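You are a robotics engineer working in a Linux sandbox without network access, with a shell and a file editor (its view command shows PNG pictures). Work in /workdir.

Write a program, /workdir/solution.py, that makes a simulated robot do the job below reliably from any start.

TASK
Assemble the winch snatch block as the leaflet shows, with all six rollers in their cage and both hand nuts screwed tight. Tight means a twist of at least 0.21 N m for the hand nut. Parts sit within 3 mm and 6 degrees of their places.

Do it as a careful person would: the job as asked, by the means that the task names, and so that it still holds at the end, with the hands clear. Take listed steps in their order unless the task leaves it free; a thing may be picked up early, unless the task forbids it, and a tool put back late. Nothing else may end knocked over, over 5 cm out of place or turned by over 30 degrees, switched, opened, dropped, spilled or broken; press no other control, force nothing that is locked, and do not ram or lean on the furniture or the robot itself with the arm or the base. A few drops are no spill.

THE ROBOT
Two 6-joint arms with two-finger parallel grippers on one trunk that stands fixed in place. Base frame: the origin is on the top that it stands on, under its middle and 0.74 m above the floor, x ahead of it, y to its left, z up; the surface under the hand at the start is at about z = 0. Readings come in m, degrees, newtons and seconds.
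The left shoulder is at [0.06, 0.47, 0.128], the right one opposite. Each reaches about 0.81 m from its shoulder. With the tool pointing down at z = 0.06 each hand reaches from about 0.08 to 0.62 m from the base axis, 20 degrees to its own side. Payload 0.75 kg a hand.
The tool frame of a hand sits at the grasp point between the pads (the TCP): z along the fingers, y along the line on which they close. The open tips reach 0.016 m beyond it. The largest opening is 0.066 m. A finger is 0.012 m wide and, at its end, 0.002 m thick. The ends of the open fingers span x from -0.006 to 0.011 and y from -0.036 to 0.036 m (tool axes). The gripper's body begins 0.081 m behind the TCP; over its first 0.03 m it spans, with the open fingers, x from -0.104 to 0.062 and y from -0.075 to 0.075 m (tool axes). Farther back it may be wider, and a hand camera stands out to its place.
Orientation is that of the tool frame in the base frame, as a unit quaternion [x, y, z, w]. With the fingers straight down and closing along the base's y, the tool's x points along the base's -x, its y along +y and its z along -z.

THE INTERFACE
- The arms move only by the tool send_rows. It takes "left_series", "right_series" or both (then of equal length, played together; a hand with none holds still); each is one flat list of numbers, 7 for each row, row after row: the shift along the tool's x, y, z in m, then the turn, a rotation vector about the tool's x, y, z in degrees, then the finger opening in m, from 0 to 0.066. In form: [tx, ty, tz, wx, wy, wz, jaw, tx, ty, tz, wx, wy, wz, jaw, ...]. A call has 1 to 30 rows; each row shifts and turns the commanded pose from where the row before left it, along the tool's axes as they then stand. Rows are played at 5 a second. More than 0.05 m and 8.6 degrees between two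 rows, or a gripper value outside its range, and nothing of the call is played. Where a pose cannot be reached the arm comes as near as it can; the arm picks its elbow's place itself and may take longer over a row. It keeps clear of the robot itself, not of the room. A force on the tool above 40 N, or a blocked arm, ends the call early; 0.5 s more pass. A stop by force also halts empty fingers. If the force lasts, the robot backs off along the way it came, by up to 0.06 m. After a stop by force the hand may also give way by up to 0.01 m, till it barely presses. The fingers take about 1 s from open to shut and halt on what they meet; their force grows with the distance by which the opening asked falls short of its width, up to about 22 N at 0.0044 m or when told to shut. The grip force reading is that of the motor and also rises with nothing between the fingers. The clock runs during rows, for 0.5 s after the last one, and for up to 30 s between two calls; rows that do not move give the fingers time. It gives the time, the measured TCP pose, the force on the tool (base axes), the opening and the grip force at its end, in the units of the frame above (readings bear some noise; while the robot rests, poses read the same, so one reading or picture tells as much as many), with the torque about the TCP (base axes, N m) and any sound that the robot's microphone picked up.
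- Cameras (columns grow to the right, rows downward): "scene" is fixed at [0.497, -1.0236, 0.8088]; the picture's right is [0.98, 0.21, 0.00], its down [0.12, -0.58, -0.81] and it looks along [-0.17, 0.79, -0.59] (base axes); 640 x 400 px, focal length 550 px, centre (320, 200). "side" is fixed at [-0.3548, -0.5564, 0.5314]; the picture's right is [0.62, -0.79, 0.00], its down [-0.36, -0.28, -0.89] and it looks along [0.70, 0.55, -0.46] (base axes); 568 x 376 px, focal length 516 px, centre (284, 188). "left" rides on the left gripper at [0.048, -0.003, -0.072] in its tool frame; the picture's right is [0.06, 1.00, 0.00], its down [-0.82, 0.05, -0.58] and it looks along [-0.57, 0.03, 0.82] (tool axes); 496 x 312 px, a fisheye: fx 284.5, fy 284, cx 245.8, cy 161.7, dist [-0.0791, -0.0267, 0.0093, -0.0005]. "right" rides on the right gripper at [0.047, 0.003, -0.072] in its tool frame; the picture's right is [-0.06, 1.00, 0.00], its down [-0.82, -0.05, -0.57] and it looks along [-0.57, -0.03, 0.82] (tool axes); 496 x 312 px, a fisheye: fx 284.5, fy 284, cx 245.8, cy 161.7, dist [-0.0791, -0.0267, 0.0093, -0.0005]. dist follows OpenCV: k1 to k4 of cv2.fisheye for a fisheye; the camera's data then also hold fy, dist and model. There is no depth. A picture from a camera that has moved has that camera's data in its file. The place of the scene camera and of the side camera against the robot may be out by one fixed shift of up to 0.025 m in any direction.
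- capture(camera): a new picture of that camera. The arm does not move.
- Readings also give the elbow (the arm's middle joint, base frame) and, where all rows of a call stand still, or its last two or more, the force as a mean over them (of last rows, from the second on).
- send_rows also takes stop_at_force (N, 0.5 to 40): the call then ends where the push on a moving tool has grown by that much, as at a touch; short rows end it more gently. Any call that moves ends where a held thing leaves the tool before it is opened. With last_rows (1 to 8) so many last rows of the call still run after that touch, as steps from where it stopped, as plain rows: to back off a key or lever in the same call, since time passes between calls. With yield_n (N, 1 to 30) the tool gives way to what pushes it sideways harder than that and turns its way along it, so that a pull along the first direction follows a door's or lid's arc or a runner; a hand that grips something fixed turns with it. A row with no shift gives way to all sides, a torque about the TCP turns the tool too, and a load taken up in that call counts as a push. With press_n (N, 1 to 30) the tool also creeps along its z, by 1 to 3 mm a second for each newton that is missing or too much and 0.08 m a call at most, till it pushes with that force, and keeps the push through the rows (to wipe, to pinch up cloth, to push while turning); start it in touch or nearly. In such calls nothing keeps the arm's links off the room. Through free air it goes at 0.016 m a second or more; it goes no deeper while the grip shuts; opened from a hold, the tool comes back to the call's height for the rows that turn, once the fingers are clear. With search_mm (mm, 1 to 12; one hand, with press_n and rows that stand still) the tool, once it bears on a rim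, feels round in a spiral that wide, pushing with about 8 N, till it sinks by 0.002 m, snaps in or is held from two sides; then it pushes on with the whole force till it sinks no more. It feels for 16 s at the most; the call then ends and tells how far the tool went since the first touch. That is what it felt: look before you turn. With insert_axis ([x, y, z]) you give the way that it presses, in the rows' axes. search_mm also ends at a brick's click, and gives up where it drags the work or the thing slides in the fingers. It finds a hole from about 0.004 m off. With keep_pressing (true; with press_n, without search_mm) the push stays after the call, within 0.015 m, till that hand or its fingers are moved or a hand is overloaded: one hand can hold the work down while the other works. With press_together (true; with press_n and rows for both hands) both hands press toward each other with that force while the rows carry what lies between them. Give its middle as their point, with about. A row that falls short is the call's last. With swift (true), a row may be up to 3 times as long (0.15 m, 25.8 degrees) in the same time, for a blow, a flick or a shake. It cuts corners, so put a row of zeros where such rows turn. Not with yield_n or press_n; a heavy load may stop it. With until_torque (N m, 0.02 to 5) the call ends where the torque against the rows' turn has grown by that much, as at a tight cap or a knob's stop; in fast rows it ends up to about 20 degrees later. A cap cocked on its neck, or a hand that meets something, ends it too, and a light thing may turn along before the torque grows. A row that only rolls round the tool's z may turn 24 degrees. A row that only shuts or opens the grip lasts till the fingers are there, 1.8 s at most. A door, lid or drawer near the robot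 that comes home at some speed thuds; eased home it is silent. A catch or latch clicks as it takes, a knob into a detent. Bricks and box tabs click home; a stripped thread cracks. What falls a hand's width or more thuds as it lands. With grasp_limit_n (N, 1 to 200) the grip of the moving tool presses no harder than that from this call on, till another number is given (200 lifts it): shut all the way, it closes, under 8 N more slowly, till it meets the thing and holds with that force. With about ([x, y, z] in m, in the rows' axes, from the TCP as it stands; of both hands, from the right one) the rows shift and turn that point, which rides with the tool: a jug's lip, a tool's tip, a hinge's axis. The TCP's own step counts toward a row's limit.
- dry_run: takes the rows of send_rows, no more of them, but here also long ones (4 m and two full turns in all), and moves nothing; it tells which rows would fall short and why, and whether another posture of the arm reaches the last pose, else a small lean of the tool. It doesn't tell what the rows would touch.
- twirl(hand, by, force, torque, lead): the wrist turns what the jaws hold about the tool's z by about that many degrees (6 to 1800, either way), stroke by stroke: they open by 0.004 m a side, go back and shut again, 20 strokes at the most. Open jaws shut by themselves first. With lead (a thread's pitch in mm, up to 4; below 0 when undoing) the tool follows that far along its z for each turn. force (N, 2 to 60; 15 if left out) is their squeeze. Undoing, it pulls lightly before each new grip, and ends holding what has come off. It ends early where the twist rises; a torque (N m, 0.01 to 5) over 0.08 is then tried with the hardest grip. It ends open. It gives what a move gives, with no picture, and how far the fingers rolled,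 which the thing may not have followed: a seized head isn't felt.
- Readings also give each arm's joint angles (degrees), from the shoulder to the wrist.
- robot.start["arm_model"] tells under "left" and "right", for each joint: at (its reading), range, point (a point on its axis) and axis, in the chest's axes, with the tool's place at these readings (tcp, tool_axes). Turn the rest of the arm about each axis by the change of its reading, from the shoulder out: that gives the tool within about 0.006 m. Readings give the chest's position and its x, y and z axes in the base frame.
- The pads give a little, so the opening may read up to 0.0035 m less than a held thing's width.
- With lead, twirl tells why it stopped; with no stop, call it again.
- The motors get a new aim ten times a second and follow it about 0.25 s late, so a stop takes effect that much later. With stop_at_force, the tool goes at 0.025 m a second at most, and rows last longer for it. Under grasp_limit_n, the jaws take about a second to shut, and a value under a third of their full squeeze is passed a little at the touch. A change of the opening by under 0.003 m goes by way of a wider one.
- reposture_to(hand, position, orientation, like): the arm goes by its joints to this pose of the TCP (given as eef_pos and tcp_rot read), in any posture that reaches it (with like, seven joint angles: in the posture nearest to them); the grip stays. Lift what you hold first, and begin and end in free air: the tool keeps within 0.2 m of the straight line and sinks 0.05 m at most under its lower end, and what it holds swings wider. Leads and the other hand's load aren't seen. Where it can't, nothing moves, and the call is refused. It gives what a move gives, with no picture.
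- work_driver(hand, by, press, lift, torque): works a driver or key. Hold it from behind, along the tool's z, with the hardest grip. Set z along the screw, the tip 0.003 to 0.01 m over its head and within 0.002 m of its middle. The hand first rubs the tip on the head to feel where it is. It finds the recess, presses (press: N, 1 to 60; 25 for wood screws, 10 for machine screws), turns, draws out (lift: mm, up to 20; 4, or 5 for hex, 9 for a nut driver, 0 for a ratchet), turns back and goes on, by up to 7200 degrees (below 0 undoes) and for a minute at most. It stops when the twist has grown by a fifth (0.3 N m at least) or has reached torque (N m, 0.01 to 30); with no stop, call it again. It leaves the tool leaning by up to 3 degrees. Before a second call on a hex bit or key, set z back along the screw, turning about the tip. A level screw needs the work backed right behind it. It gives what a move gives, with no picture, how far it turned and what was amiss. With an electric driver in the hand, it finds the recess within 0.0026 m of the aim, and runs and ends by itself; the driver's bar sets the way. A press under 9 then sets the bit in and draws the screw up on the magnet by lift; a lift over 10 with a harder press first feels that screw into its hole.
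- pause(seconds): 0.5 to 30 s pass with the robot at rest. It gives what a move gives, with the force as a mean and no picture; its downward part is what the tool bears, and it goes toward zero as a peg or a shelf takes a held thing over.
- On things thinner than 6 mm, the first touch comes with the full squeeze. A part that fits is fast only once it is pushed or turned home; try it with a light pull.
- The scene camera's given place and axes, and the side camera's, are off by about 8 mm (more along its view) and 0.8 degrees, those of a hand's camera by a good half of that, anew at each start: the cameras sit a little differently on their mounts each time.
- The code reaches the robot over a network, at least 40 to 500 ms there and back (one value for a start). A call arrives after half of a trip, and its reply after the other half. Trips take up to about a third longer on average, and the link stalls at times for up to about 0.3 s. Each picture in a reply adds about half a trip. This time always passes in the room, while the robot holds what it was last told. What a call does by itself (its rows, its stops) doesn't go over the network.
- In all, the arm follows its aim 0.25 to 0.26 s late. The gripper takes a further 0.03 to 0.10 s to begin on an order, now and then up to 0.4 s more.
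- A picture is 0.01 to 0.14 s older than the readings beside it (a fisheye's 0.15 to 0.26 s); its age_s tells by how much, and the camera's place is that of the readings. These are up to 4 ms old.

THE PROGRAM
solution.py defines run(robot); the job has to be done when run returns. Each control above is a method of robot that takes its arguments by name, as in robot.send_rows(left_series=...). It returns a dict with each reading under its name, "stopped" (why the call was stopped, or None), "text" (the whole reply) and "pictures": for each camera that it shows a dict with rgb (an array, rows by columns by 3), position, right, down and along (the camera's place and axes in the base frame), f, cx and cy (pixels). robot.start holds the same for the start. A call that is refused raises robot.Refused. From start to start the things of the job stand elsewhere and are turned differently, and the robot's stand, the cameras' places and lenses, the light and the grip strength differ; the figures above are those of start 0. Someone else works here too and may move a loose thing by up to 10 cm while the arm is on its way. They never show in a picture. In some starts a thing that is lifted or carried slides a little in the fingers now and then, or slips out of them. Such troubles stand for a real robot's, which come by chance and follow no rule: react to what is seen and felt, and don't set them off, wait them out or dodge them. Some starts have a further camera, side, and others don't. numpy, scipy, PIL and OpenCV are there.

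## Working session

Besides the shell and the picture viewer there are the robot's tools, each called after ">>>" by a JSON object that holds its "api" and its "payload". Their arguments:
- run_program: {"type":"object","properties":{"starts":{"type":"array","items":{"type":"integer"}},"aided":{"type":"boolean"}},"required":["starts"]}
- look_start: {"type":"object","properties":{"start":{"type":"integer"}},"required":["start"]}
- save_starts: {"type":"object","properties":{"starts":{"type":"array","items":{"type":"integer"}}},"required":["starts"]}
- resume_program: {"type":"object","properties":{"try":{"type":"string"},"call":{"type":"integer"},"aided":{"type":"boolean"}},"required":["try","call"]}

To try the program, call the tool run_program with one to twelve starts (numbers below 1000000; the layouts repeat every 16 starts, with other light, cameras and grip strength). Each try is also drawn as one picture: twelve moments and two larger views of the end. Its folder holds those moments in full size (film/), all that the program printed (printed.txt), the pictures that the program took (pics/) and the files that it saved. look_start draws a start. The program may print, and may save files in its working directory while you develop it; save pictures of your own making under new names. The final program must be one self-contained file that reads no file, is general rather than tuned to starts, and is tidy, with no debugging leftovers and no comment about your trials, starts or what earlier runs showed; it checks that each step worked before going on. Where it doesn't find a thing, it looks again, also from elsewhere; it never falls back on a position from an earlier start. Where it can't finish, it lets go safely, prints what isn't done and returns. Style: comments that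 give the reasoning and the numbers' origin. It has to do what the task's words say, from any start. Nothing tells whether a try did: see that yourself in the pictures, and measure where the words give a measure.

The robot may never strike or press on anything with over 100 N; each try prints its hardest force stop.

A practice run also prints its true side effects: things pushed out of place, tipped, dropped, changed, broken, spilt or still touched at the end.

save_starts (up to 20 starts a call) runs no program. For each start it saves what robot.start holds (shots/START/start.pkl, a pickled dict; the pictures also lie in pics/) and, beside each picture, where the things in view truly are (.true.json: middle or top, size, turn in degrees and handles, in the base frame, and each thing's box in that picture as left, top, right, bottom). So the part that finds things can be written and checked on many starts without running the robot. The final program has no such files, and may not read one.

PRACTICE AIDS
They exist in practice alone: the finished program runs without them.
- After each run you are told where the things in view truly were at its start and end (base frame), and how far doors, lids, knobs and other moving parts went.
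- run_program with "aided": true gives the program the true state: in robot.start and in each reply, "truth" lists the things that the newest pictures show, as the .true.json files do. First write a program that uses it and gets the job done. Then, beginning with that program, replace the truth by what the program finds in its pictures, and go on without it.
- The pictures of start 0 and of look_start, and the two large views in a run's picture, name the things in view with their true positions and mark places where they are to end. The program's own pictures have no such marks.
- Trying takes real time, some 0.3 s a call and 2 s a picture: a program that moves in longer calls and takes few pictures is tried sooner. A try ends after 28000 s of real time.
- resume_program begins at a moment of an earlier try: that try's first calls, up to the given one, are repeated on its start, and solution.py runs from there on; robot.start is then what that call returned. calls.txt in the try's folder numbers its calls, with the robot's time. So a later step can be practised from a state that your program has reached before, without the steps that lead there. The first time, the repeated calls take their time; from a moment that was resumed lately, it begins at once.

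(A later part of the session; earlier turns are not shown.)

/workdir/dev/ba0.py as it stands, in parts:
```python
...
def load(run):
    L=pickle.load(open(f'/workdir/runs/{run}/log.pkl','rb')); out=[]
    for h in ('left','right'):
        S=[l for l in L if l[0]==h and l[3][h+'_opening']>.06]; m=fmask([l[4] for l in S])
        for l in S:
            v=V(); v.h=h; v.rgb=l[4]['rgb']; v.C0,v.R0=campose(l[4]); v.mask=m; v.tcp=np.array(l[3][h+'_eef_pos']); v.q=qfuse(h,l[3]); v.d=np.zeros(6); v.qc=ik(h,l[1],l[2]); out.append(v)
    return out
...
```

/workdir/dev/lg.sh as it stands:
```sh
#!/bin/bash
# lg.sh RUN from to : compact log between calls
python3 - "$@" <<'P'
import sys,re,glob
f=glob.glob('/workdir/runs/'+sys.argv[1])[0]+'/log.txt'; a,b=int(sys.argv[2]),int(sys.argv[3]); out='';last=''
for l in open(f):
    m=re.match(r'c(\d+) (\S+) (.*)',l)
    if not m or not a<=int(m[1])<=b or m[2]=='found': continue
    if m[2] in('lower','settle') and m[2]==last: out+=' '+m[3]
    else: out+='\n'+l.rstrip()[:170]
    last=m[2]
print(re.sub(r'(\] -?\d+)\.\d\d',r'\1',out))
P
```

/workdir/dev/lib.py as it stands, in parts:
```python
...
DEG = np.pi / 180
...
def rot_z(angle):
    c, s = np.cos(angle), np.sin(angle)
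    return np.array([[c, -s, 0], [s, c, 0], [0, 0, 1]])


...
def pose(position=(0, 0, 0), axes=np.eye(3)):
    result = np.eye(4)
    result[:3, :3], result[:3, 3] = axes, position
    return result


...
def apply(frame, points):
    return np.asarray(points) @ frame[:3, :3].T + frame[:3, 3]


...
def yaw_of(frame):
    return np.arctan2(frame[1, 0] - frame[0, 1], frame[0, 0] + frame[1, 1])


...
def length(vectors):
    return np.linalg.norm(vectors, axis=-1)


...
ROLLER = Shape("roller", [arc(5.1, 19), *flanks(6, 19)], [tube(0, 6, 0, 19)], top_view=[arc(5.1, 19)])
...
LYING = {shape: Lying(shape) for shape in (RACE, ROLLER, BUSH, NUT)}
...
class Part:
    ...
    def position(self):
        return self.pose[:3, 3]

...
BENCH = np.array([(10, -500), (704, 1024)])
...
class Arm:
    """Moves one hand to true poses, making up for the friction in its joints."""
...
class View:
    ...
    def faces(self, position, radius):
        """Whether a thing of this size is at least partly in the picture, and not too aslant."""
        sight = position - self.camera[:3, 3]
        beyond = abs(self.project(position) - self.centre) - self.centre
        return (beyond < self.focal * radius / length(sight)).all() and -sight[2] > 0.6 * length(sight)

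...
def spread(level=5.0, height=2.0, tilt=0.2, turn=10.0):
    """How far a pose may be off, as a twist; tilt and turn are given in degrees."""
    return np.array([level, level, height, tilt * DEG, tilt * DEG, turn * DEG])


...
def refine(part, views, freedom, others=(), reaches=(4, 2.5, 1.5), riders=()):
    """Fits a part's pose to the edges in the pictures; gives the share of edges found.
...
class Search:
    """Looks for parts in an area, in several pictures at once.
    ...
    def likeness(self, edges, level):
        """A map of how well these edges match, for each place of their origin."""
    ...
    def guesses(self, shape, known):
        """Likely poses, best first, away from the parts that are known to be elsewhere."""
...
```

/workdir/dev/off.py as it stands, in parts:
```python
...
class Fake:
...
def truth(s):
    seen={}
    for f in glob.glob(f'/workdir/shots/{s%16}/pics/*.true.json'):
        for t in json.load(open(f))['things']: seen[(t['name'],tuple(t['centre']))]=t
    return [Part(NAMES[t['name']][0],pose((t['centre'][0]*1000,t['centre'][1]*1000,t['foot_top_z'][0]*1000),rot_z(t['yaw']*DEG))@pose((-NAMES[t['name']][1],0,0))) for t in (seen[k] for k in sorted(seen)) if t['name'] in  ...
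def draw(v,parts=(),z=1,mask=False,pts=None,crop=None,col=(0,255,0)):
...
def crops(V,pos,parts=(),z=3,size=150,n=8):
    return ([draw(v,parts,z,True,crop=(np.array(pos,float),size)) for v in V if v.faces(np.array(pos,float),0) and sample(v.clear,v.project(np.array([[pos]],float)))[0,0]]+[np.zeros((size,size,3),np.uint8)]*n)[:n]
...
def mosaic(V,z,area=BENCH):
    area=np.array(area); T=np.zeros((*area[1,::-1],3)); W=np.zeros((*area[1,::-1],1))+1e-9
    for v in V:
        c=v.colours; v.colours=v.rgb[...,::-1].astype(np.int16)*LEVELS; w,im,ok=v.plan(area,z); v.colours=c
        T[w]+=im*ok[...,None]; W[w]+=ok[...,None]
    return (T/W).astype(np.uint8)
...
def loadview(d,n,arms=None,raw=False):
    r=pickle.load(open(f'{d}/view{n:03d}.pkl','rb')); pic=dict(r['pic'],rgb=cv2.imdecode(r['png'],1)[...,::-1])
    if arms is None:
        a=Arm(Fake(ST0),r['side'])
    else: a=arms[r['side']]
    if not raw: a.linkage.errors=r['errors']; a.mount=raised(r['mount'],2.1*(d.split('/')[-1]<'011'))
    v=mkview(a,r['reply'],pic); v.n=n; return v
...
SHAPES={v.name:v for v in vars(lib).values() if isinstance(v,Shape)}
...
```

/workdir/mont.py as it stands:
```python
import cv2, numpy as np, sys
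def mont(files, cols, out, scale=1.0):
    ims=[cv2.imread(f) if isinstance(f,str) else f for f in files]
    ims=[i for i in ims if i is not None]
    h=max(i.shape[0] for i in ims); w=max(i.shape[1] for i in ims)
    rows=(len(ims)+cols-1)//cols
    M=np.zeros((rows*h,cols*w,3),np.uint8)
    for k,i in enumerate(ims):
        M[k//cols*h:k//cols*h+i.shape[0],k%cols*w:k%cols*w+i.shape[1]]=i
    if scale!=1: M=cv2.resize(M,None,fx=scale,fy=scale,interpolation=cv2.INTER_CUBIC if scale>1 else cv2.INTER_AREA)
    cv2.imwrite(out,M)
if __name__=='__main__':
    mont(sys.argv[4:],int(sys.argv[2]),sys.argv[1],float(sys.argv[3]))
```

```bash
cd /workdir; cat dev/pics.py; cat dev/off.py; cat dev/mock.py
```

```text
# usage: pics.py rundir size zoom view[:note] ...   crops round the noted part with the noted poses drawn
from off import *
d=glob.glob('/workdir/runs/'+sys.argv[1])[0]; size,z=int(sys.argv[2]),int(sys.argv[3]); N=pickle.load(open(d+'/notes.pkl','rb')); ims=[]
args=[]
for a in sys.argv[4:]: args+=[a] if a[0].isdigit() else [f'{n[2][-1]}:{a}' for n in N if n[1]==a]
for a in args:
    n,_,w=a.partition(':'); n=int(n); v=loadview(d,n); m=[x for x in N if n in x[2] and w in x[1]]
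    P=[Part(SHAPES[k],f) for k,f in m[-1][3]] if m else []
    c=apply(P[0].pose,(0,0,P[0].shape.height*.7)) if P else v.hand[:3,3]
    im=draw(v,P,z,crop=(c,size) if size else None); cv2.putText(im,f'{n} {m[-1][1] if m else ""}',(2,12),0,.45,(255,255,0)); ims.append(im)
mont(ims,max(1,min(len(ims),1600//ims[0].shape[1])),'/workdir/v/a.png')
# offline helpers built on lib
import sys,pickle,glob,json,time; sys.path.insert(0,'/workdir/dev'); sys.path.insert(0,'/workdir')
import lib
from lib import *
from mont import mont
np.set_printoptions(precision=2,suppress=True,linewidth=200)
class Fake:
    def __init__(s,start): s.start=start
def mkview(arm,reply,pic):
    arm._take(reply); v=View(arm,pic); v.rgb=pic['rgb']; return v
def survey(d):
    st,log=pickle.load(open(d+'/survey.pkl','rb')); arms={s:Arm(Fake(st),s) for s in ('left','right')}
    return st,arms,[mkview(arms[s],r,p) for s,r,p in log]
NAMES={'lower cheek':(LOWER_CHEEK,39),'upper cheek':(UPPER_CHEEK,30),'thrust washer':(WASHER,0),'rope sheave':(SHEAVE,0),'inner race':(RACE,0),'roller cage':(CAGE,0),'steel roller':(ROLLER,0),'spacer bush':(BUSH,0),'anchor eye':(EYE,36),'hand nut':(NUT,0)}
def truth(s):
    seen={}
    for f in glob.glob(f'/workdir/shots/{s%16}/pics/*.true.json'):
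        for t in json.load(open(f))['things']: seen[(t['name'],tuple(t['centre']))]=t
    return [Part(NAMES[t['name']][0],pose((t['centre'][0]*1000,t['centre'][1]*1000,t['foot_top_z'][0]*1000),rot_z(t['yaw']*DEG))@pose((-NAMES[t['name']][1],0,0))) for t in (seen[k] for k in sorted(seen)) if t['name'] in NAMES]
def draw(v,parts=(),z=1,mask=False,pts=None,crop=None,col=(0,255,0)):
    im=cv2.resize(np.ascontiguousarray(v.rgb[:,:,::-1]),None,fx=z,fy=z,interpolation=cv2.INTER_CUBIC)
    if mask:
        c,_=cv2.findContours(cv2.resize(v.clear,None,fx=z,fy=z),cv2.RETR_LIST,cv2.CHAIN_APPROX_NONE); cv2.drawContours(im,c,-1,(255,0,255),1)
    P=[v.visible_outline(p,parts)[1] for p in parts]+([pts] if pts is not None else [])
    for px in P:
        for a,b in ((px+.5)*z-.5).round().astype(int):
            if 0<=a<496*z-1 and 0<=b<312*z-1: im[b:b+1+(z>2),a:a+1+(z>2)]=col
    if crop is not None:
        c=(v.project(crop[0])*z).astype(int); im=cv2.getRectSubPix(im,(crop[1],crop[1]),(float(c[0]),float(c[1])))
    return im
def show(P,T):
    for p in P:
        d=min((q for q in T if q.shape is p.shape),key=lambda q:apart(q.pose,p.pose),default=None)
        print(f'   {p.shape.name:12s}{p.support:.2f}',p.position.round(),(p.position-d.position).round(1) if d and apart(d.pose,p.pose)<12 else 'FALSE')
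def crops(V,pos,parts=(),z=3,size=150,n=8):
    return ([draw(v,parts,z,True,crop=(np.array(pos,float),size)) for v in V if v.faces(np.array(pos,float),0) and sample(v.clear,v.project(np.array([[pos]],float)))[0,0]]+[np.zeros((size,size,3),np.uint8)]*n)[:n]
def boot(d):
    st,arms,V=survey(d); A=list(arms.values())
    for a in A: fit_mount(a,[v for v in V if v.arm is a])
    calibrate_roughly(A,V); S=Search(V); P=[]
    for sh,n in ((LOWER_CHEEK,1),(UPPER_CHEEK,1),(WASHER,2)): P+=S.find(sh,n,P,6)
    calibrate_finely(A,[(V,P)]); return A,V,P
def mosaic(V,z,area=BENCH):
    area=np.array(area); T=np.zeros((*area[1,::-1],3)); W=np.zeros((*area[1,::-1],1))+1e-9
    for v in V:
        c=v.colours; v.colours=v.rgb[...,::-1].astype(np.int16)*LEVELS; w,im,ok=v.plan(area,z); v.colours=c
        T[w]+=im*ok[...,None]; W[w]+=ok[...,None]
    return (T/W).astype(np.uint8)
def dims(obs,label='',reach=2.5):
    """obs: list of (view, part, others). Fits per edge group an outward offset and a height offset."""
    sh=obs[0][1].shape; E=sh.edges; gap=length(np.diff(E[:,:3],axis=0)); 
    cut=np.r_[0,1+np.flatnonzero((gap>7.5)|(np.diff(E[:,2])!=0)|(np.diff(E[:,6])!=0)|((E[1:,3:6]*E[:-1,3:6]).sum(1)<.75)),len(E)]
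    out=[]
    for a,b in zip(cut,cut[1:]):
        rows=[]
        for v,p,o in obs:
            sh.edges=E[a:b]; P,px,n=v.visible_outline(p,o); P0=v.outline(E[a:b],p.pose)[0]; sh.edges=E
            if not len(P): continue
            k=[length(P0-x).argmin() for x in P]; N=np.c_[seen_from_above(E[a:b])[1],np.zeros(b-a)][k]@p.pose[:3,:3].T
            rows.append((np.c_[((v.project(P+.01*N)-px)*n).sum(1),((v.project(P+.01*p.pose[:3,2])-px)*n).sum(1)]*100,*v.find_edges(px,n,reach)))
        if not rows: continue
        J,m,c=map(np.concatenate,zip(*rows)); st,_=robust_step(J,m,c,.5,np.eye(2),np.zeros(2))
        out.append(f'[{E[a,0]:.0f},{E[a,1]:.0f},{E[a,2]:.0f}] dr{st[0]:+.2f} dz{st[1]:+.2f} s{(c*np.exp(-((m-J@st)/.9)**2)).mean():.2f}')
    print(sh.name,label,len(obs),'; '.join(out[:9]))
def loadview(d,n,arms=None,raw=False):
    r=pickle.load(open(f'{d}/view{n:03d}.pkl','rb')); pic=dict(r['pic'],rgb=cv2.imdecode(r['png'],1)[...,::-1])
    if arms is None:
        a=Arm(Fake(ST0),r['side'])
    else: a=arms[r['side']]
    if not raw: a.linkage.errors=r['errors']; a.mount=raised(r['mount'],2.1*(d.split('/')[-1]<'011'))
    v=mkview(a,r['reply'],pic); v.n=n; return v
ST0=pickle.load(open('/workdir/shots/0/start.pkl','rb'))
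SHAPES={v.name:v for v in vars(lib).values() if isinstance(v,Shape)}
for v in LYING.values(): v.name='lying '+v.name; SHAPES[v.name]=v
def restock(d,cls=None):
    b=(cls or Bench)(Fake(pickle.load(open(d+'/start.pkl','rb')))); arms={a.side:a for a in b.arms}
    V=[loadview(d,n,arms,True) for n in range(sum(map(len,SURVEY.values())))]; b.survey=lambda:V; b.take_stock(); return b,V
# smoke test: runs solution.py against an ideal robot that replays a recorded survey; later fits are faked
import sys,os,pickle,runpy,shutil,glob,numpy as np,cv2
from scipy.spatial.transform import Rotation as Ro
d='/workdir/runs/'+sys.argv[1]; shutil.rmtree('/tmp/mock',ignore_errors=True); os.makedirs('/tmp/mock'); os.chdir('/tmp/mock')
G={'__name__':'sol'}; exec(compile(open('/workdir/solution.py').read(),'/workdir/solution.py','exec'),G)
class R:
    class Refused(Exception): pass
    def __init__(s): s.start=pickle.load(open(d+'/start.pkl','rb')); s.s={k:v for k,v in s.start.items() if k!='pictures'}; s.n=0
    def send_rows(s,**k):
        for h in('left','right'):
            for r in np.reshape(k.get(h+'_series',[]),(-1,7)):
                q=Ro.from_quat(s.s[h+'_tcp_rot']); s.s[h+'_eef_pos']=s.s[h+'_eef_pos']+q.apply(r[:3]); s.s[h+'_tcp_rot']=(q*Ro.from_rotvec(r[3:6],degrees=True)).as_quat(); s.s[h+'_opening']=max(r[6],W[0]/1000)
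        return dict(s.s,stopped=None,text='')
    def dry_run(s,**k): return dict(text='')
    def pause(s,**k): return dict(s.s,stopped=None,text='')
    def twirl(s,**k): return dict(s.s,stopped=None,text='')
    def capture(s,camera):
        r=pickle.load(open(f'{d}/view{min(s.n,20):03d}.pkl','rb')); s.n+=1
        return dict(pictures={camera:dict(r['pic'],rgb=cv2.imdecode(r['png'],1)[...,::-1])})
r=R(); W=[0]; rf=G['refine']
def refine(part,*a,**k):
    p=part.pose; rf(part,*a,**k)
    if r.n>21:
        G["carry"]([part,*k.get("riders",())],p); part.support=.7
        if part.shape in G["GRIPS"] and sys._getframe(2).f_code.co_name=="pick": W[0]=G['GRIPS'][part.shape][0]-1
    return part.support
G['refine']=refine
for nm in('locate','calibrate_finely'):
    def mk(f): return lambda *a,**k: f(*a,**k) if r.n<=21 else None
    G[nm]=mk(G[nm])
sys.path.insert(0,'/workdir/dev'); import off
def stock(b):
    r.n=22; b.scenes=[]; P=G['Part']; b.loose=[P(G['SHAPES'][p.shape.name],p.pose) for p in off.truth(int(sys.argv[2]) if sys.argv[2:] else 0)]+[P(G['NUT'],G['pose']((385,-400,0)))]
    for p in b.loose: p.support=p.evidence=.7
    b.trays=[P(G['TRAY'],G['pose'](c)) for c in((376,-204,0),(365,358,0))]
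    G['Search'].find=lambda s,sh,*a,**k:[p for p in b.loose if p.shape is sh][:1]
G['Bench'].take_stock=stock
G['Linkage'].lag=lambda s,q,sense:0
G['run'](r)
```

```bash
cd /workdir; cat > /tmp/a.py <<'E'
from off import *
ims=[]
for d,n in (('016_start1',75),('016_start1',71),('016_start14',49),('016_start0',55),('016_start2',91),('018_start3',133),('018_start3',116),('016_start3',104)):
    d='/workdir/runs/'+d; N=pickle.load(open(d+'/notes.pkl','rb')); v=loadview(d,n); m=[x for x in N if n in x[2] and x[1]=='held'][-1]
    P=[Part(SHAPES[k],f) for k,f in m[3]]
    im=draw(v,P,3,crop=(apply(P[0].pose,(0,0,12)),380)); cv2.putText(im,f'{n}',(2,12),0,.45,(255,255,0)); ims.append(im)
mont(ims,4,'/workdir/v/a.png')
E
./py /tmp/a.py
```

```text
(no output)
```

View /workdir/v/a.png

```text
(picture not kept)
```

```bash
cd /workdir; cat dev/tr.py; ./py dev/tr.py 016_start1 84 112; dev/lg.sh 016_start1 90 95
```

```text
from off import *
def trace(run):
    f=open(glob.glob('/workdir/runs/'+run)[0]+'/trace.pkl','rb'); L=[]
    try:
        while 1: L.append(pickle.load(f))
    except EOFError: return L
if __name__=='__main__':
    L=trace(sys.argv[1]); R=list(map(int,sys.argv[2:]))
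    for p,(c,side,a,q,h,F,o,ld) in zip(L,L[1:]):
        if any(x<=c<=y for x,y in zip(R[::2],R[1::2])):
            f=lambda v,k=2:' '.join(f'{x:{k+3}.{k}f}' for x in v)
            print(c,side[0],'lag',f((a-q)[[0,1,2,4]]/DEG),'| dq',f((q-p[3])[[0,1,2,4]]/DEG),'| d',f((h[:3,3]-p[4][:3,3])@rot_z(q[0]),1),'| F',f(F@rot_z(q[0]),0))
84 l lag -0.02  0.83  0.23 -0.32 | dq -0.04  0.04  1.01 -1.25 | d -1.0  0.1 -5.3 | F   4   0   4
85 l lag -0.00  0.68  0.40 -0.58 | dq -0.09  0.41  0.01 -0.17 | d -0.2 -1.0 -3.6 | F  -3   1   3
87 l lag  0.01  0.66  0.37 -0.54 | dq -0.01  0.02  0.03 -0.05 | d -0.0 -0.1 -0.3 | F  -3   0   2
88 l lag  0.03  0.62  0.68 -0.61 | dq -0.03  0.26  0.12 -0.63 | d  1.2 -0.1 -2.9 | F   1  -1   4
89 l lag  0.08  0.79  0.36 -0.30 | dq -0.05  0.03  0.78 -0.97 | d -0.8 -0.6 -4.1 | F   2  -0   4
90 l lag  0.22  0.82  0.29 -0.26 | dq  0.01  0.24  0.36 -0.61 | d -0.3  0.0 -3.9 | F   3  -0   5
91 l lag  0.14  0.71  0.37 -0.34 | dq  0.09  0.10 -0.08  0.07 | d -0.0  0.5 -0.5 | F  -8   0   5
92 l lag  0.11 -1.81 -0.51  0.24 | dq  0.16 -1.68 -1.84  4.01 | d -1.4  1.7 23.9 | F   1  -0  -7
93 l lag  0.00  0.00  0.00  0.00 | dq  2.21 -10.05  0.07  9.54 | d -25.8 18.9 86.1 | F -15  -1  -4
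94 l lag  0.06 -0.37  0.69 -0.31 | dq -0.06  0.37 -0.69  0.31 | d  1.9 -0.5  0.5 | F -14  -1  -3
96 l lag  0.14 -0.21  0.33 -0.08 | dq  2.01 -9.60  7.63  2.69 | d -38.3 14.9 37.4 | F -13   0  -5
98 l lag  0.12 -0.22  0.56 -0.17 | dq  0.88  3.26 -5.10  1.65 | d 13.3  9.2  1.3 | F -14  -0  -5
100 l lag  0.03 -0.54  0.68 -0.12 | dq -2.55  1.11 -1.37  0.37 | d  2.6 -23.9 -1.8 | F -14   0  -5
102 l lag -0.15 -0.35  0.43 -0.08 | dq -2.39  2.86 -4.55  1.64 | d 16.3 -22.6  0.4 | F  -8   0  -1
104 l lag  0.03 -0.55  0.31 -0.03 | dq  0.77  5.60 -8.66  3.26 | d 27.6  8.2 -1.9 | F -16   0  -5
106 l lag -0.22 -1.39 -0.32  0.22 | dq 77.89 -35.18 40.29 -3.55 | d 212.3 482.2 46.0 | F  11  -0   3
107 r lag  0.39  0.28  0.42  0.27 | dq 42.05 16.12  2.54 -22.07 | d -482.8 -474.7 -111.2 | F   1  -0   5
109 r lag  0.05  0.46  0.68 -0.52 | dq  0.00  2.82  3.25 -5.75 | d -1.1  0.4 -34.1 | F   1  -1   5
110 r lag  0.20  0.62  0.38 -0.40 | dq  0.15  1.15  1.54 -2.69 | d -1.5  0.9 -14.6 | F   2  -1   5
111 r lag  0.17  0.54  0.50 -0.45 | dq -0.01  0.63  0.14 -0.77 | d  0.9 -0.1 -4.8 | F   1  -1   4
112 r lag  0.05  0.59  0.38 -0.38 | dq  0.12  0.22  0.33 -0.55 | d -0.5  0.8 -2.9 | F   2   0   5

c90 lower [-0.0 0.5 0.1] 4
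c91 closed [0.0 -0.0 0.3][-0.5 0.4 60.2] 55
c93 !! send_rows stopped in row 8 (left hand): the held thing left the tool; the commanded pose is now the measured one | clock: 187.7 / left joints allow a turn about th
c93 SETBACK the left arm stopped: stopped in row 8 (left hand): the held thing left the tool; the commanded pose is now the measured one
```

```bash
cd /workdir; grep -E "SETB|!!|found|pick|setdown|sighted" runs/016_start2/log.txt | awk '{n=substr($1,2)+0; if(n>590)print}' | cut -c1-210 | head -40
```

```text
c599 pick washer s0.78 [334.4 -133.7 11.9][0.0 0.0 -0.0] left 12.46 663.89 24.00
c601 sighted v93 washer s0.90 [334.2 -134.2 11.7][0.0 0.0 -0.0] 
c605 sighted v94 washer s0.95 [334.1 -133.5 11.3][0.1 0.0 -0.1] 
c622 setdown washer s0.95 [392.9 262.9 9.9][-0.4 0.4 24.8] 4.83
c622 pick washer s0.95 [392.9 262.9 0.0][0.0 0.0 24.8] left 3.43 392.16 0.00
c624 sighted v95 washer s0.68 [394.6 263.9 1.0][-0.0 -0.0 24.8] 
c629 sighted v96 washer s0.58 [394.4 264.3 1.5][-0.0 -0.0 24.8] 
c632 SETBACK the fingers met something on their way round the washer
c643 found washer s0.85 [394.3 264.4 3.0][-0.0 0.0 -0.0] 0.71 False
c643 pick washer s0.85 [394.3 264.4 3.0][-0.0 0.0 -0.0] left 3.44 392.55 0.00
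c645 sighted v102 washer s0.85 [394.5 264.1 2.9][-0.0 0.0 -0.0] 
c650 sighted v103 washer s0.70 [394.8 264.0 3.7][-0.0 -0.0 0.1] 
c653 SETBACK the fingers met something on their way round the washer
c664 found washer s0.85 [394.6 264.4 2.8][-0.0 0.0 -0.0] 0.71 False
c664 pick washer s0.85 [394.6 264.4 2.8][-0.0 0.0 -0.0] left 3.44 392.86 0.00
c666 sighted v109 washer s0.85 [395.0 264.0 2.8][-0.0 0.0 -0.0] 
c671 sighted v110 washer s0.69 [395.2 263.8 4.0][-0.1 -0.0 0.1] 
c674 SETBACK the fingers met something on their way round the washer
c685 found washer s0.85 [394.6 264.2 3.4][-0.0 0.0 -0.0] 0.71 False
c685 pick washer s0.85 [394.6 264.2 3.4][-0.0 0.0 -0.0] left 3.44 392.91 0.00
c687 sighted v116 washer s0.88 [394.7 264.1 3.1][-0.0 0.0 -0.0] 
c692 sighted v117 washer s0.72 [395.0 264.1 3.7][-0.0 0.0 0.0] 
c696 SETBACK the fingers met something on their way round the washer
c707 found washer s0.86 [395.3 263.9 3.0][-0.0 0.0 -0.0] 0.72 False
c707 pick washer s0.86 [395.3 263.9 3.0][-0.0 0.0 -0.0] left 3.44 393.70 0.00
c709 sighted v123 washer s0.85 [395.7 263.9 2.7][-0.0 0.0 -0.0] 
c715 sighted v124 washer s0.66 [395.8 263.8 3.4][-0.0 -0.0 0.0] 
c718 SETBACK the fingers met something on their way round the washer
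c729 found washer s0.86 [395.7 263.7 2.6][-0.0 0.0 -0.0] 0.71 False
```

```bash
cd /workdir; cat > /tmp/a.py <<'E'
from off import *
for d in sorted(glob.glob('/workdir/runs/016_start*')):
    s=pickle.load(open(d+'/state_stock.pkl','rb')); print(d[-10:],[(f[:3,3].round(),round(yaw_of(f)/DEG),round(su,2),round(ev,2)) for n,f,su,ev in s['trays']])
ims=[]
for d in ('016_start2','016_start14'):
    d='/workdir/runs/'+d; s=pickle.load(open(d+'/state_stock.pkl','rb')); st=pickle.load(open(d+'/start.pkl','rb'))
    arms={}
    for ad,ld in s['arms']:
        a=Arm(Fake(st),ad['side']); a.mount=ad['mount']; a.linkage.errors=ld['errors']; arms[a.side]=a
    V=[loadview(d,n,arms,True) for n in range(21)]
    ims.append(mosaic(V,10))
mont(ims,2,'/workdir/v/a.png')
E
./py /tmp/a.py
```

```text
016_start0 [(array([ 373., -213.,    1.]), 179, np.float64(0.65), np.float64(0.55)), (array([379., 343.,  -0.]), 179, np.float64(0.59), np.float64(0.47))]
016_start1 [(array([ 375., -202.,    2.]), 1, np.float64(0.71), np.float64(0.6)), (array([365., 358.,   1.]), 0, np.float64(0.72), np.float64(0.58))]
16_start12 [(array([ 373., -204.,    2.]), 1, np.float64(0.65), np.float64(0.55)), (array([367., 353.,  -0.]), 1, np.float64(0.67), np.float64(0.54))]
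16_start14 [(array([ 373., -200.,    2.]), 180, np.float64(0.7), np.float64(0.61)), (array([376., 374.,   1.]), 179, np.float64(0.68), np.float64(0.52))]
016_start2 [(array([ 376., -204.,    2.]), 0, np.float64(0.71), np.float64(0.6))]
016_start3 [(array([363., 361.,   2.]), 2, np.float64(0.71), np.float64(0.58)), (array([ 377., -208.,    2.]), 1, np.float64(0.61), np.float64(0.52))]
```

View /workdir/v/a.png

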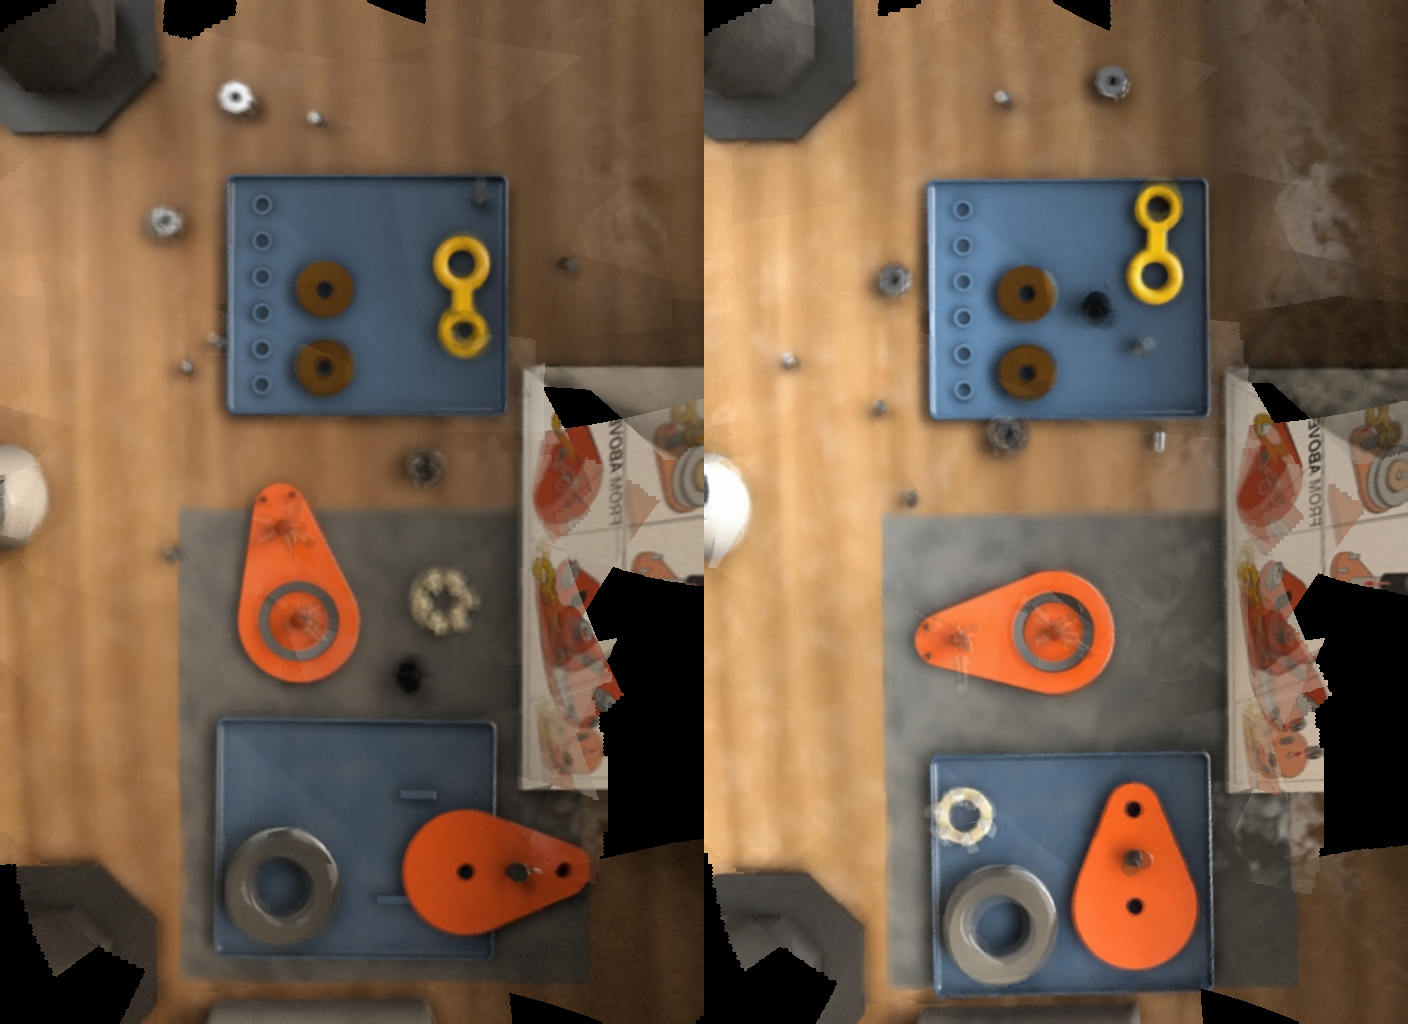

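```bash
cd /workdir; cat >> dev/off.py <<'E'
def stocked(d,n=21):
    d='/workdir/runs/'+d; s=pickle.load(open(d+'/state_stock.pkl','rb')); st=pickle.load(open(d+'/start.pkl','rb')); arms={}
    for ad,ld in s['arms']:
        a=Arm(Fake(st),ad['side']); a.mount=ad['mount']; a.linkage.errors=ld['errors']; arms[a.side]=a
    return [loadview(d,k,arms,True) for k in range(n)],[Part(SHAPES[k],f) for k,f,*_ in s['loose']]
E
cat > /tmp/a.py <<'E'
from off import *
V,P=stocked('016_start14'); S=Search(V); sh=LYING[ROLLER]
G=list(itertools.islice(S.guesses(sh,P),40))
M=np.array([np.max([S.likeness(e,l) for e in sh.patterns],0) for l in sh.levels]).max(0)
for g in G:
    p=Part(sh,g); vs=[v for v in V if v.faces(g[:3,3],sh.radius)]
    if vs: refine(p,vs,spread(3,2),P)
    x,y=(g[:2,3]-BENCH[0]).astype(int)
    if p.evidence>.25 or length(g[:2,3]-(465,-63))<10: print(G.index(g) if 0 else '',g[:3,3],round(M[y,x],2),p.position.round(),round(yaw_of(p.pose)/DEG),round(p.support,2),round(p.evidence,2))
x,y=455,437; print('true peak',M[y-6:y+6,x-6:x+6].max(),'40th',M[tuple((G[-1][:2,3]-BENCH[0]).astype(int)[::-1])])
t=[p for p in truth(14) if p.shape is ROLLER and length(p.position[:2]-(465,-63))<10][0]; print(t.position,yaw_of(t.pose)/DEG)
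p=Part(sh,pose((465,-60,0),rot_z(90*DEG))); vs=[v for v in V if v.faces(p.position,10)]; refine(p,vs,spread(3,1),P); print(p.position,yaw_of(p.pose)/DEG,p.support,p.evidence,len(vs))
mont(crops(V,p.position+(0,0,6),[p],5,260,6)+crops(V,p.position+(0,0,6),[],5,260,6),6,'/workdir/v/a.png')
E
./py /tmp/a.py
```

```text
 [465. -60.   4.] 0.44 [466. -59.   0.] 98 0.34 0.3
 [ 523. -117.    4.] 0.37 [ 523. -116.    3.] 89 0.35 0.29
 [ 269. -292.    4.] 0.36 [ 269. -290.    2.] 87 0.33 0.28
 [ 270. -149.    4.] 0.35 [ 270. -147.    3.] 99 0.3 0.26
 [ 248. -108.    0.] 0.32 [ 247. -108.   -0.] 90 0.29 0.26
 [251. -89.   4.] 0.31 [250. -87.   7.] 0 0.29 0.26
true peak 0.43897638 40th 0.29478347
[465. -63.  -3.] -176.0
[465.91 -59.05   0.23] 96.22755560633564 0.3458337769099277 0.31010714706386083 12
```

View /workdir/v/a.png

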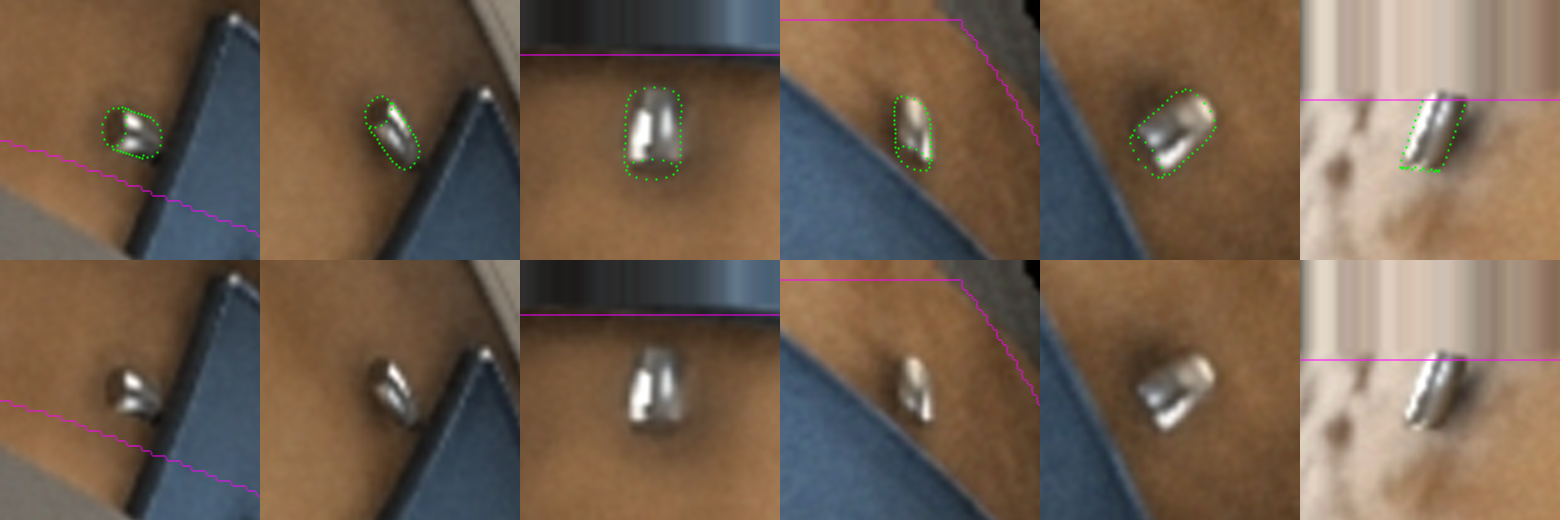

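```bash
cd /workdir; grep -E "SETB|!!|found|pick|setdown|sighted" runs/016_start1/log.txt | awk '{n=substr($1,2)+0; if(n>425&&n<490)print}' | cut -c1-330; ./py dev/tr.py 016_start1 470 476; dev/lg.sh 016_start3 655 722 | cut -c1-260
```

```text
c429 pick roller s0.60 [406.3 -242.8 4.5][-0.0 0.0 1.0] right 10.85 414.53 12.00
c431 sighted v73 roller s0.85 [406.1 -243.1 4.6][0.0 0.0 0.9] 
c436 sighted v74 roller s0.89 [406.3 -242.8 4.7][0.0 -0.0 0.4] 
c449 SETBACK the roller has slipped
c462 setdown roller s0.31 [458.1 -370.3 1.7][0.3 -0.1 -3.5] 1.70
c472 found bush s0.28 [300.9 -306.7 4.7][0.0 -0.0 0.0] 0.14 False
c472 found lying bush s0.23 [500.5 -306.8 0.1][-0.0 0.0 -0.6] 0.18 True
c472 found roller s0.54 [458.3 -369.6 -0.3][0.0 -0.0 -0.6] 0.44 False
c472 pick roller s0.55 [190.6 -367.6 0.2][-0.0 0.0 0.1] right 11.47 165.98 12.00
c473 !! send_rows None | clock: 734.8 / right hand out of reach, approached as far as the arm can: row 12 (row 12: the arm would meet the robot's body; short by 0.006 m and 0.0 degrees) / right joints allow a turn about the tool's z of: [270.0, -70.0]
c473 SETBACK the right arm stopped: pose out of reach
c485 found bush s0.17 [271.1 -292.9 -0.3][0.0 0.0 0.0] 0.13 False
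c485 found lying bush s0.17 [249.6 -305.9 -1.7][-0.0 -0.0 100.8] 0.13 True
c485 found roller s0.59 [190.5 -367.2 -0.0][-0.0 0.0 -2.1] 0.48 False
c485 pick roller s0.59 [190.5 -367.2 -0.0][-0.0 0.0 -2.1] right 11.29 166.29 12.00
c487 !! send_rows None | clock: 769.9 / right hand out of reach, approached as far as the arm can: row 2 (row 2: the arm would meet the robot's body; short by 0.009 m and 0.0 degrees) / right joints allow a turn about the tool's z of: [80.0, -140.0]
c487 SETBACK the right arm stopped: pose out of reach
471 r lag  0.06  0.57 -0.26  0.06 | dq  1.38  4.44 -6.20  1.59 | d 27.8 11.0  0.3 | F -11   1  -4
473 r lag  0.00  0.00  0.00  0.00 | dq 11.91 -44.94 63.55 -16.56 | d -261.0 128.3 -81.5 | F  -1   1   5
474 r lag  0.13 -1.62 -0.90  0.88 | dq -0.21 -1.45 -4.65  7.65 | d -0.9  1.1 27.2 | F   4   0  -7
476 r lag  0.55 -0.12 -0.92  0.54 | dq 16.98 12.14 -18.47  4.08 | d 75.5  9.7 45.1 | F  -7   1  -4

c655 lower [-1.1 1.1 -13.2] 5 [-0.1 0.5 -4.5] 4 [-0.1 0.7 -0.0] 3
c658 sighted v98 eye s0.79 [486.0 -167.6 4.8][0.7 -0.2 -136.0]
c660 lower [-0.3 -0.2 -16.6] 3 [0.2 -0.3 -12.0] 4 [-0.2 0.3 -8.9] 4 [-0.5 0.1 -5.3] 5 [0.4 0.3 -1.3] 5 [0.4 0.2 0.3] 5
c666 closed [32.1 0.2 -1.3][0.2 0.2 -179.7] 17
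c669 lower [0.7 2.5 -9.7] 1 [0.2 2.3 2.4] 3
c671 held v99 eye s0.75 [337.3 29.2 69.6][-0.3 -0.6 -90.0] inhand [32.1 -0.3 -1.5][0.2 0.3 -179.5] 17 0.77 [0.1 -0.2 -0.6 0.6 0.2 0.4]
c671 block v99 lower cheek s0.28 [335.2 127.2 -0.3][-0.0 0.0 -90.6]
c671 guide bush 0.00 [94.8 0.4 7.6][-0.1 0.1 -0.0]
c672 lower [1.5 1.7 -10.2] -0 [-0.3 1.4 -5.6] 1 [-0.4 0.0 -0.2] 2
c675 held v100 eye s0.74 [334.9 32.7 47.8][-0.4 -0.3 -90.6] inhand [32.1 -0.3 -1.6][0.2 0.3 -179.5] 17 0.76 [0.2 0.1 -0.4 0.3 -0.2 0.2]
c675 block v100 lower cheek s0.42 [335.0 130.0 -0.3][-0.0 0.0 -90.3]
c675 guide bush 0.00 [94.8 0.4 7.6][-0.1 0.1 -0.0]
c676 lower [2.4 1.0 -10.0] -4 [0.2 0.6 -7.1] -4 [-1.5 0.2 -6.4] 2 [-1.5 0.4 -6.1] 5
c679 SHORT eye 0 39.13
c681 held v101 eye s0.68 [333.8 35.4 44.6][-0.6 -0.3 -90.3] inhand [32.1 -0.2 -1.4][0.3 0.1 -179.5] 17 0.78 [0.4 0.1 0.4 -0.3 -1.5 0.2]
c681 block v101 lower cheek s0.45 [334.9 128.6 -0.3][-0.0 0.0 -90.3]
c681 guide bush 0.00 [94.8 0.4 7.6][-0.1 0.1 -0.0]
c682 lower [-0.1 -1.8 -10.0] -3 [0.7 -0.7 -5.8] 4 [0.3 -0.6 -5.9] 3 [0.2 -0.6 -5.9] 6 [0.7 -0.6 -4.8] 9
c686 SHORT eye 1 37.78
c688 held v102 eye s0.50 [334.4 33.6 44.8][-0.5 -0.2 -89.8] inhand [31.9 0.1 -1.5][0.3 -0.1 -179.2] 17 0.80 [0.5 0.0 2.0 -0.2 -4.3 0.3]
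c688 block v102 lower cheek s0.44 [335.0 128.6 -0.3][-0.0 0.0 -90.1]
c688 guide bush 0.01 [94.9 0.4 7.6][-0.1 0.1 -0.0]
c689 lower [-1.0 0.2 -12.0] -4 [-0.3 0.3 -9.8] 0 [0.3 0.4 -5.0] 0 [0.4 0.3 -3.7] 6 [0.6 0.4 -3.5] 8
c693 SHORT eye 2 36.53
c695 held v103 eye s0.51 [335.2 33.2 44.1][-0.7 -0.4 -90.1] inhand [32.0 0.1 -1.5][0.3 -0.3 -179.1] 17 0.80 [0.9 -0.2 2.1 -0.2 -4.3 -0.0]
c695 block v103 lower cheek s0.45 [334.8 128.2 -0.3][-0.0 0.0 -90.2]
c695 guide bush 0.03 [94.9 0.4 7.6][-0.1 0.1 -0.0]
c696 lower [0.1 0.2 -10.9] -2 [-0.8 0.1 -7.8] 1 [-0.0 -0.2 -4.4] 2 [-0.5 -0.3 -4.4] 8 [-0.6 -0.1 -2.3] 12
c700 SHORT eye 3 35.27
c702 held v104 eye s0.39 [335.8 32.7 41.8][-1.0 -0.3 -91.0] inhand [31.7 -0.3 -1.7][0.3 -0.3 -180.0] 17 0.43 [-0.9 2.3 0.4 4.0 3.5 0.5]
c702 block v104 lower cheek s0.37 [335.0 128.3 -0.3][-0.0 0.0 -90.1]
c702 guide bush 0.06 [94.9 0.4 7.6][-0.1 0.1 -0.0]
c703 lower [1.3 0.2 -3.2] -4 [1.0 -0.2 -3.4] -0 [-0.1 -0.3 -3.1] -0 [-1.4 -0.5 -2.4] 5
c706 SHORT eye 4 35.36
c708 held v105 eye s0.38 [335.5 33.3 40.1][-0.9 -0.3 -90.4] inhand [31.6 -0.8 -1.8][0.3 -0.2 179.5] 17 0.42 [0.3 0.4 -1.1 1.8 1.0 0.1]
c708 block v105 lower cheek s0.39 [335.0 128.3 -0.3][0.0 0.0 -90.2]
c708 guide bush 0.07 [95.0 0.4 7.6][-0.1 0.1 -0.0]
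c709 lower [0.6 -0.1 -5.0] -3 [-0.1 0.5 -5.0] 0 [-0.4 0.7 -2.2] 1 [0.9 0.7 0.0] 5 [0.8 1.2 -10.5] 2 [1.0 1.4 -7.4] 4 [0.9 1.5 -2.8] 4 [0.6 1.4 -0.6] 4
c716 SHORT eye 5 21.42
c720 block v106 lower cheek s0.39 [335.1 126.6 -0.3][-0.0 0.0 -90.3]
c720 guide bush 0.12 [94.9 0.3 7.6][-0.1 0.1 -0.0]
c720 SEATED v106 eye s0.28 [334.2 32.2 8.1][-0.1 -0.1 -89.1] [94.4 -0.4 8.4][0.1 -0.1 1.2]
c720 STATE s13 cpu 83
c720 pick upper cheek s0.70 [424.8 393.1 12.6][0.2 -0.1 -88.1] left 3.93 386.93 0.00
```

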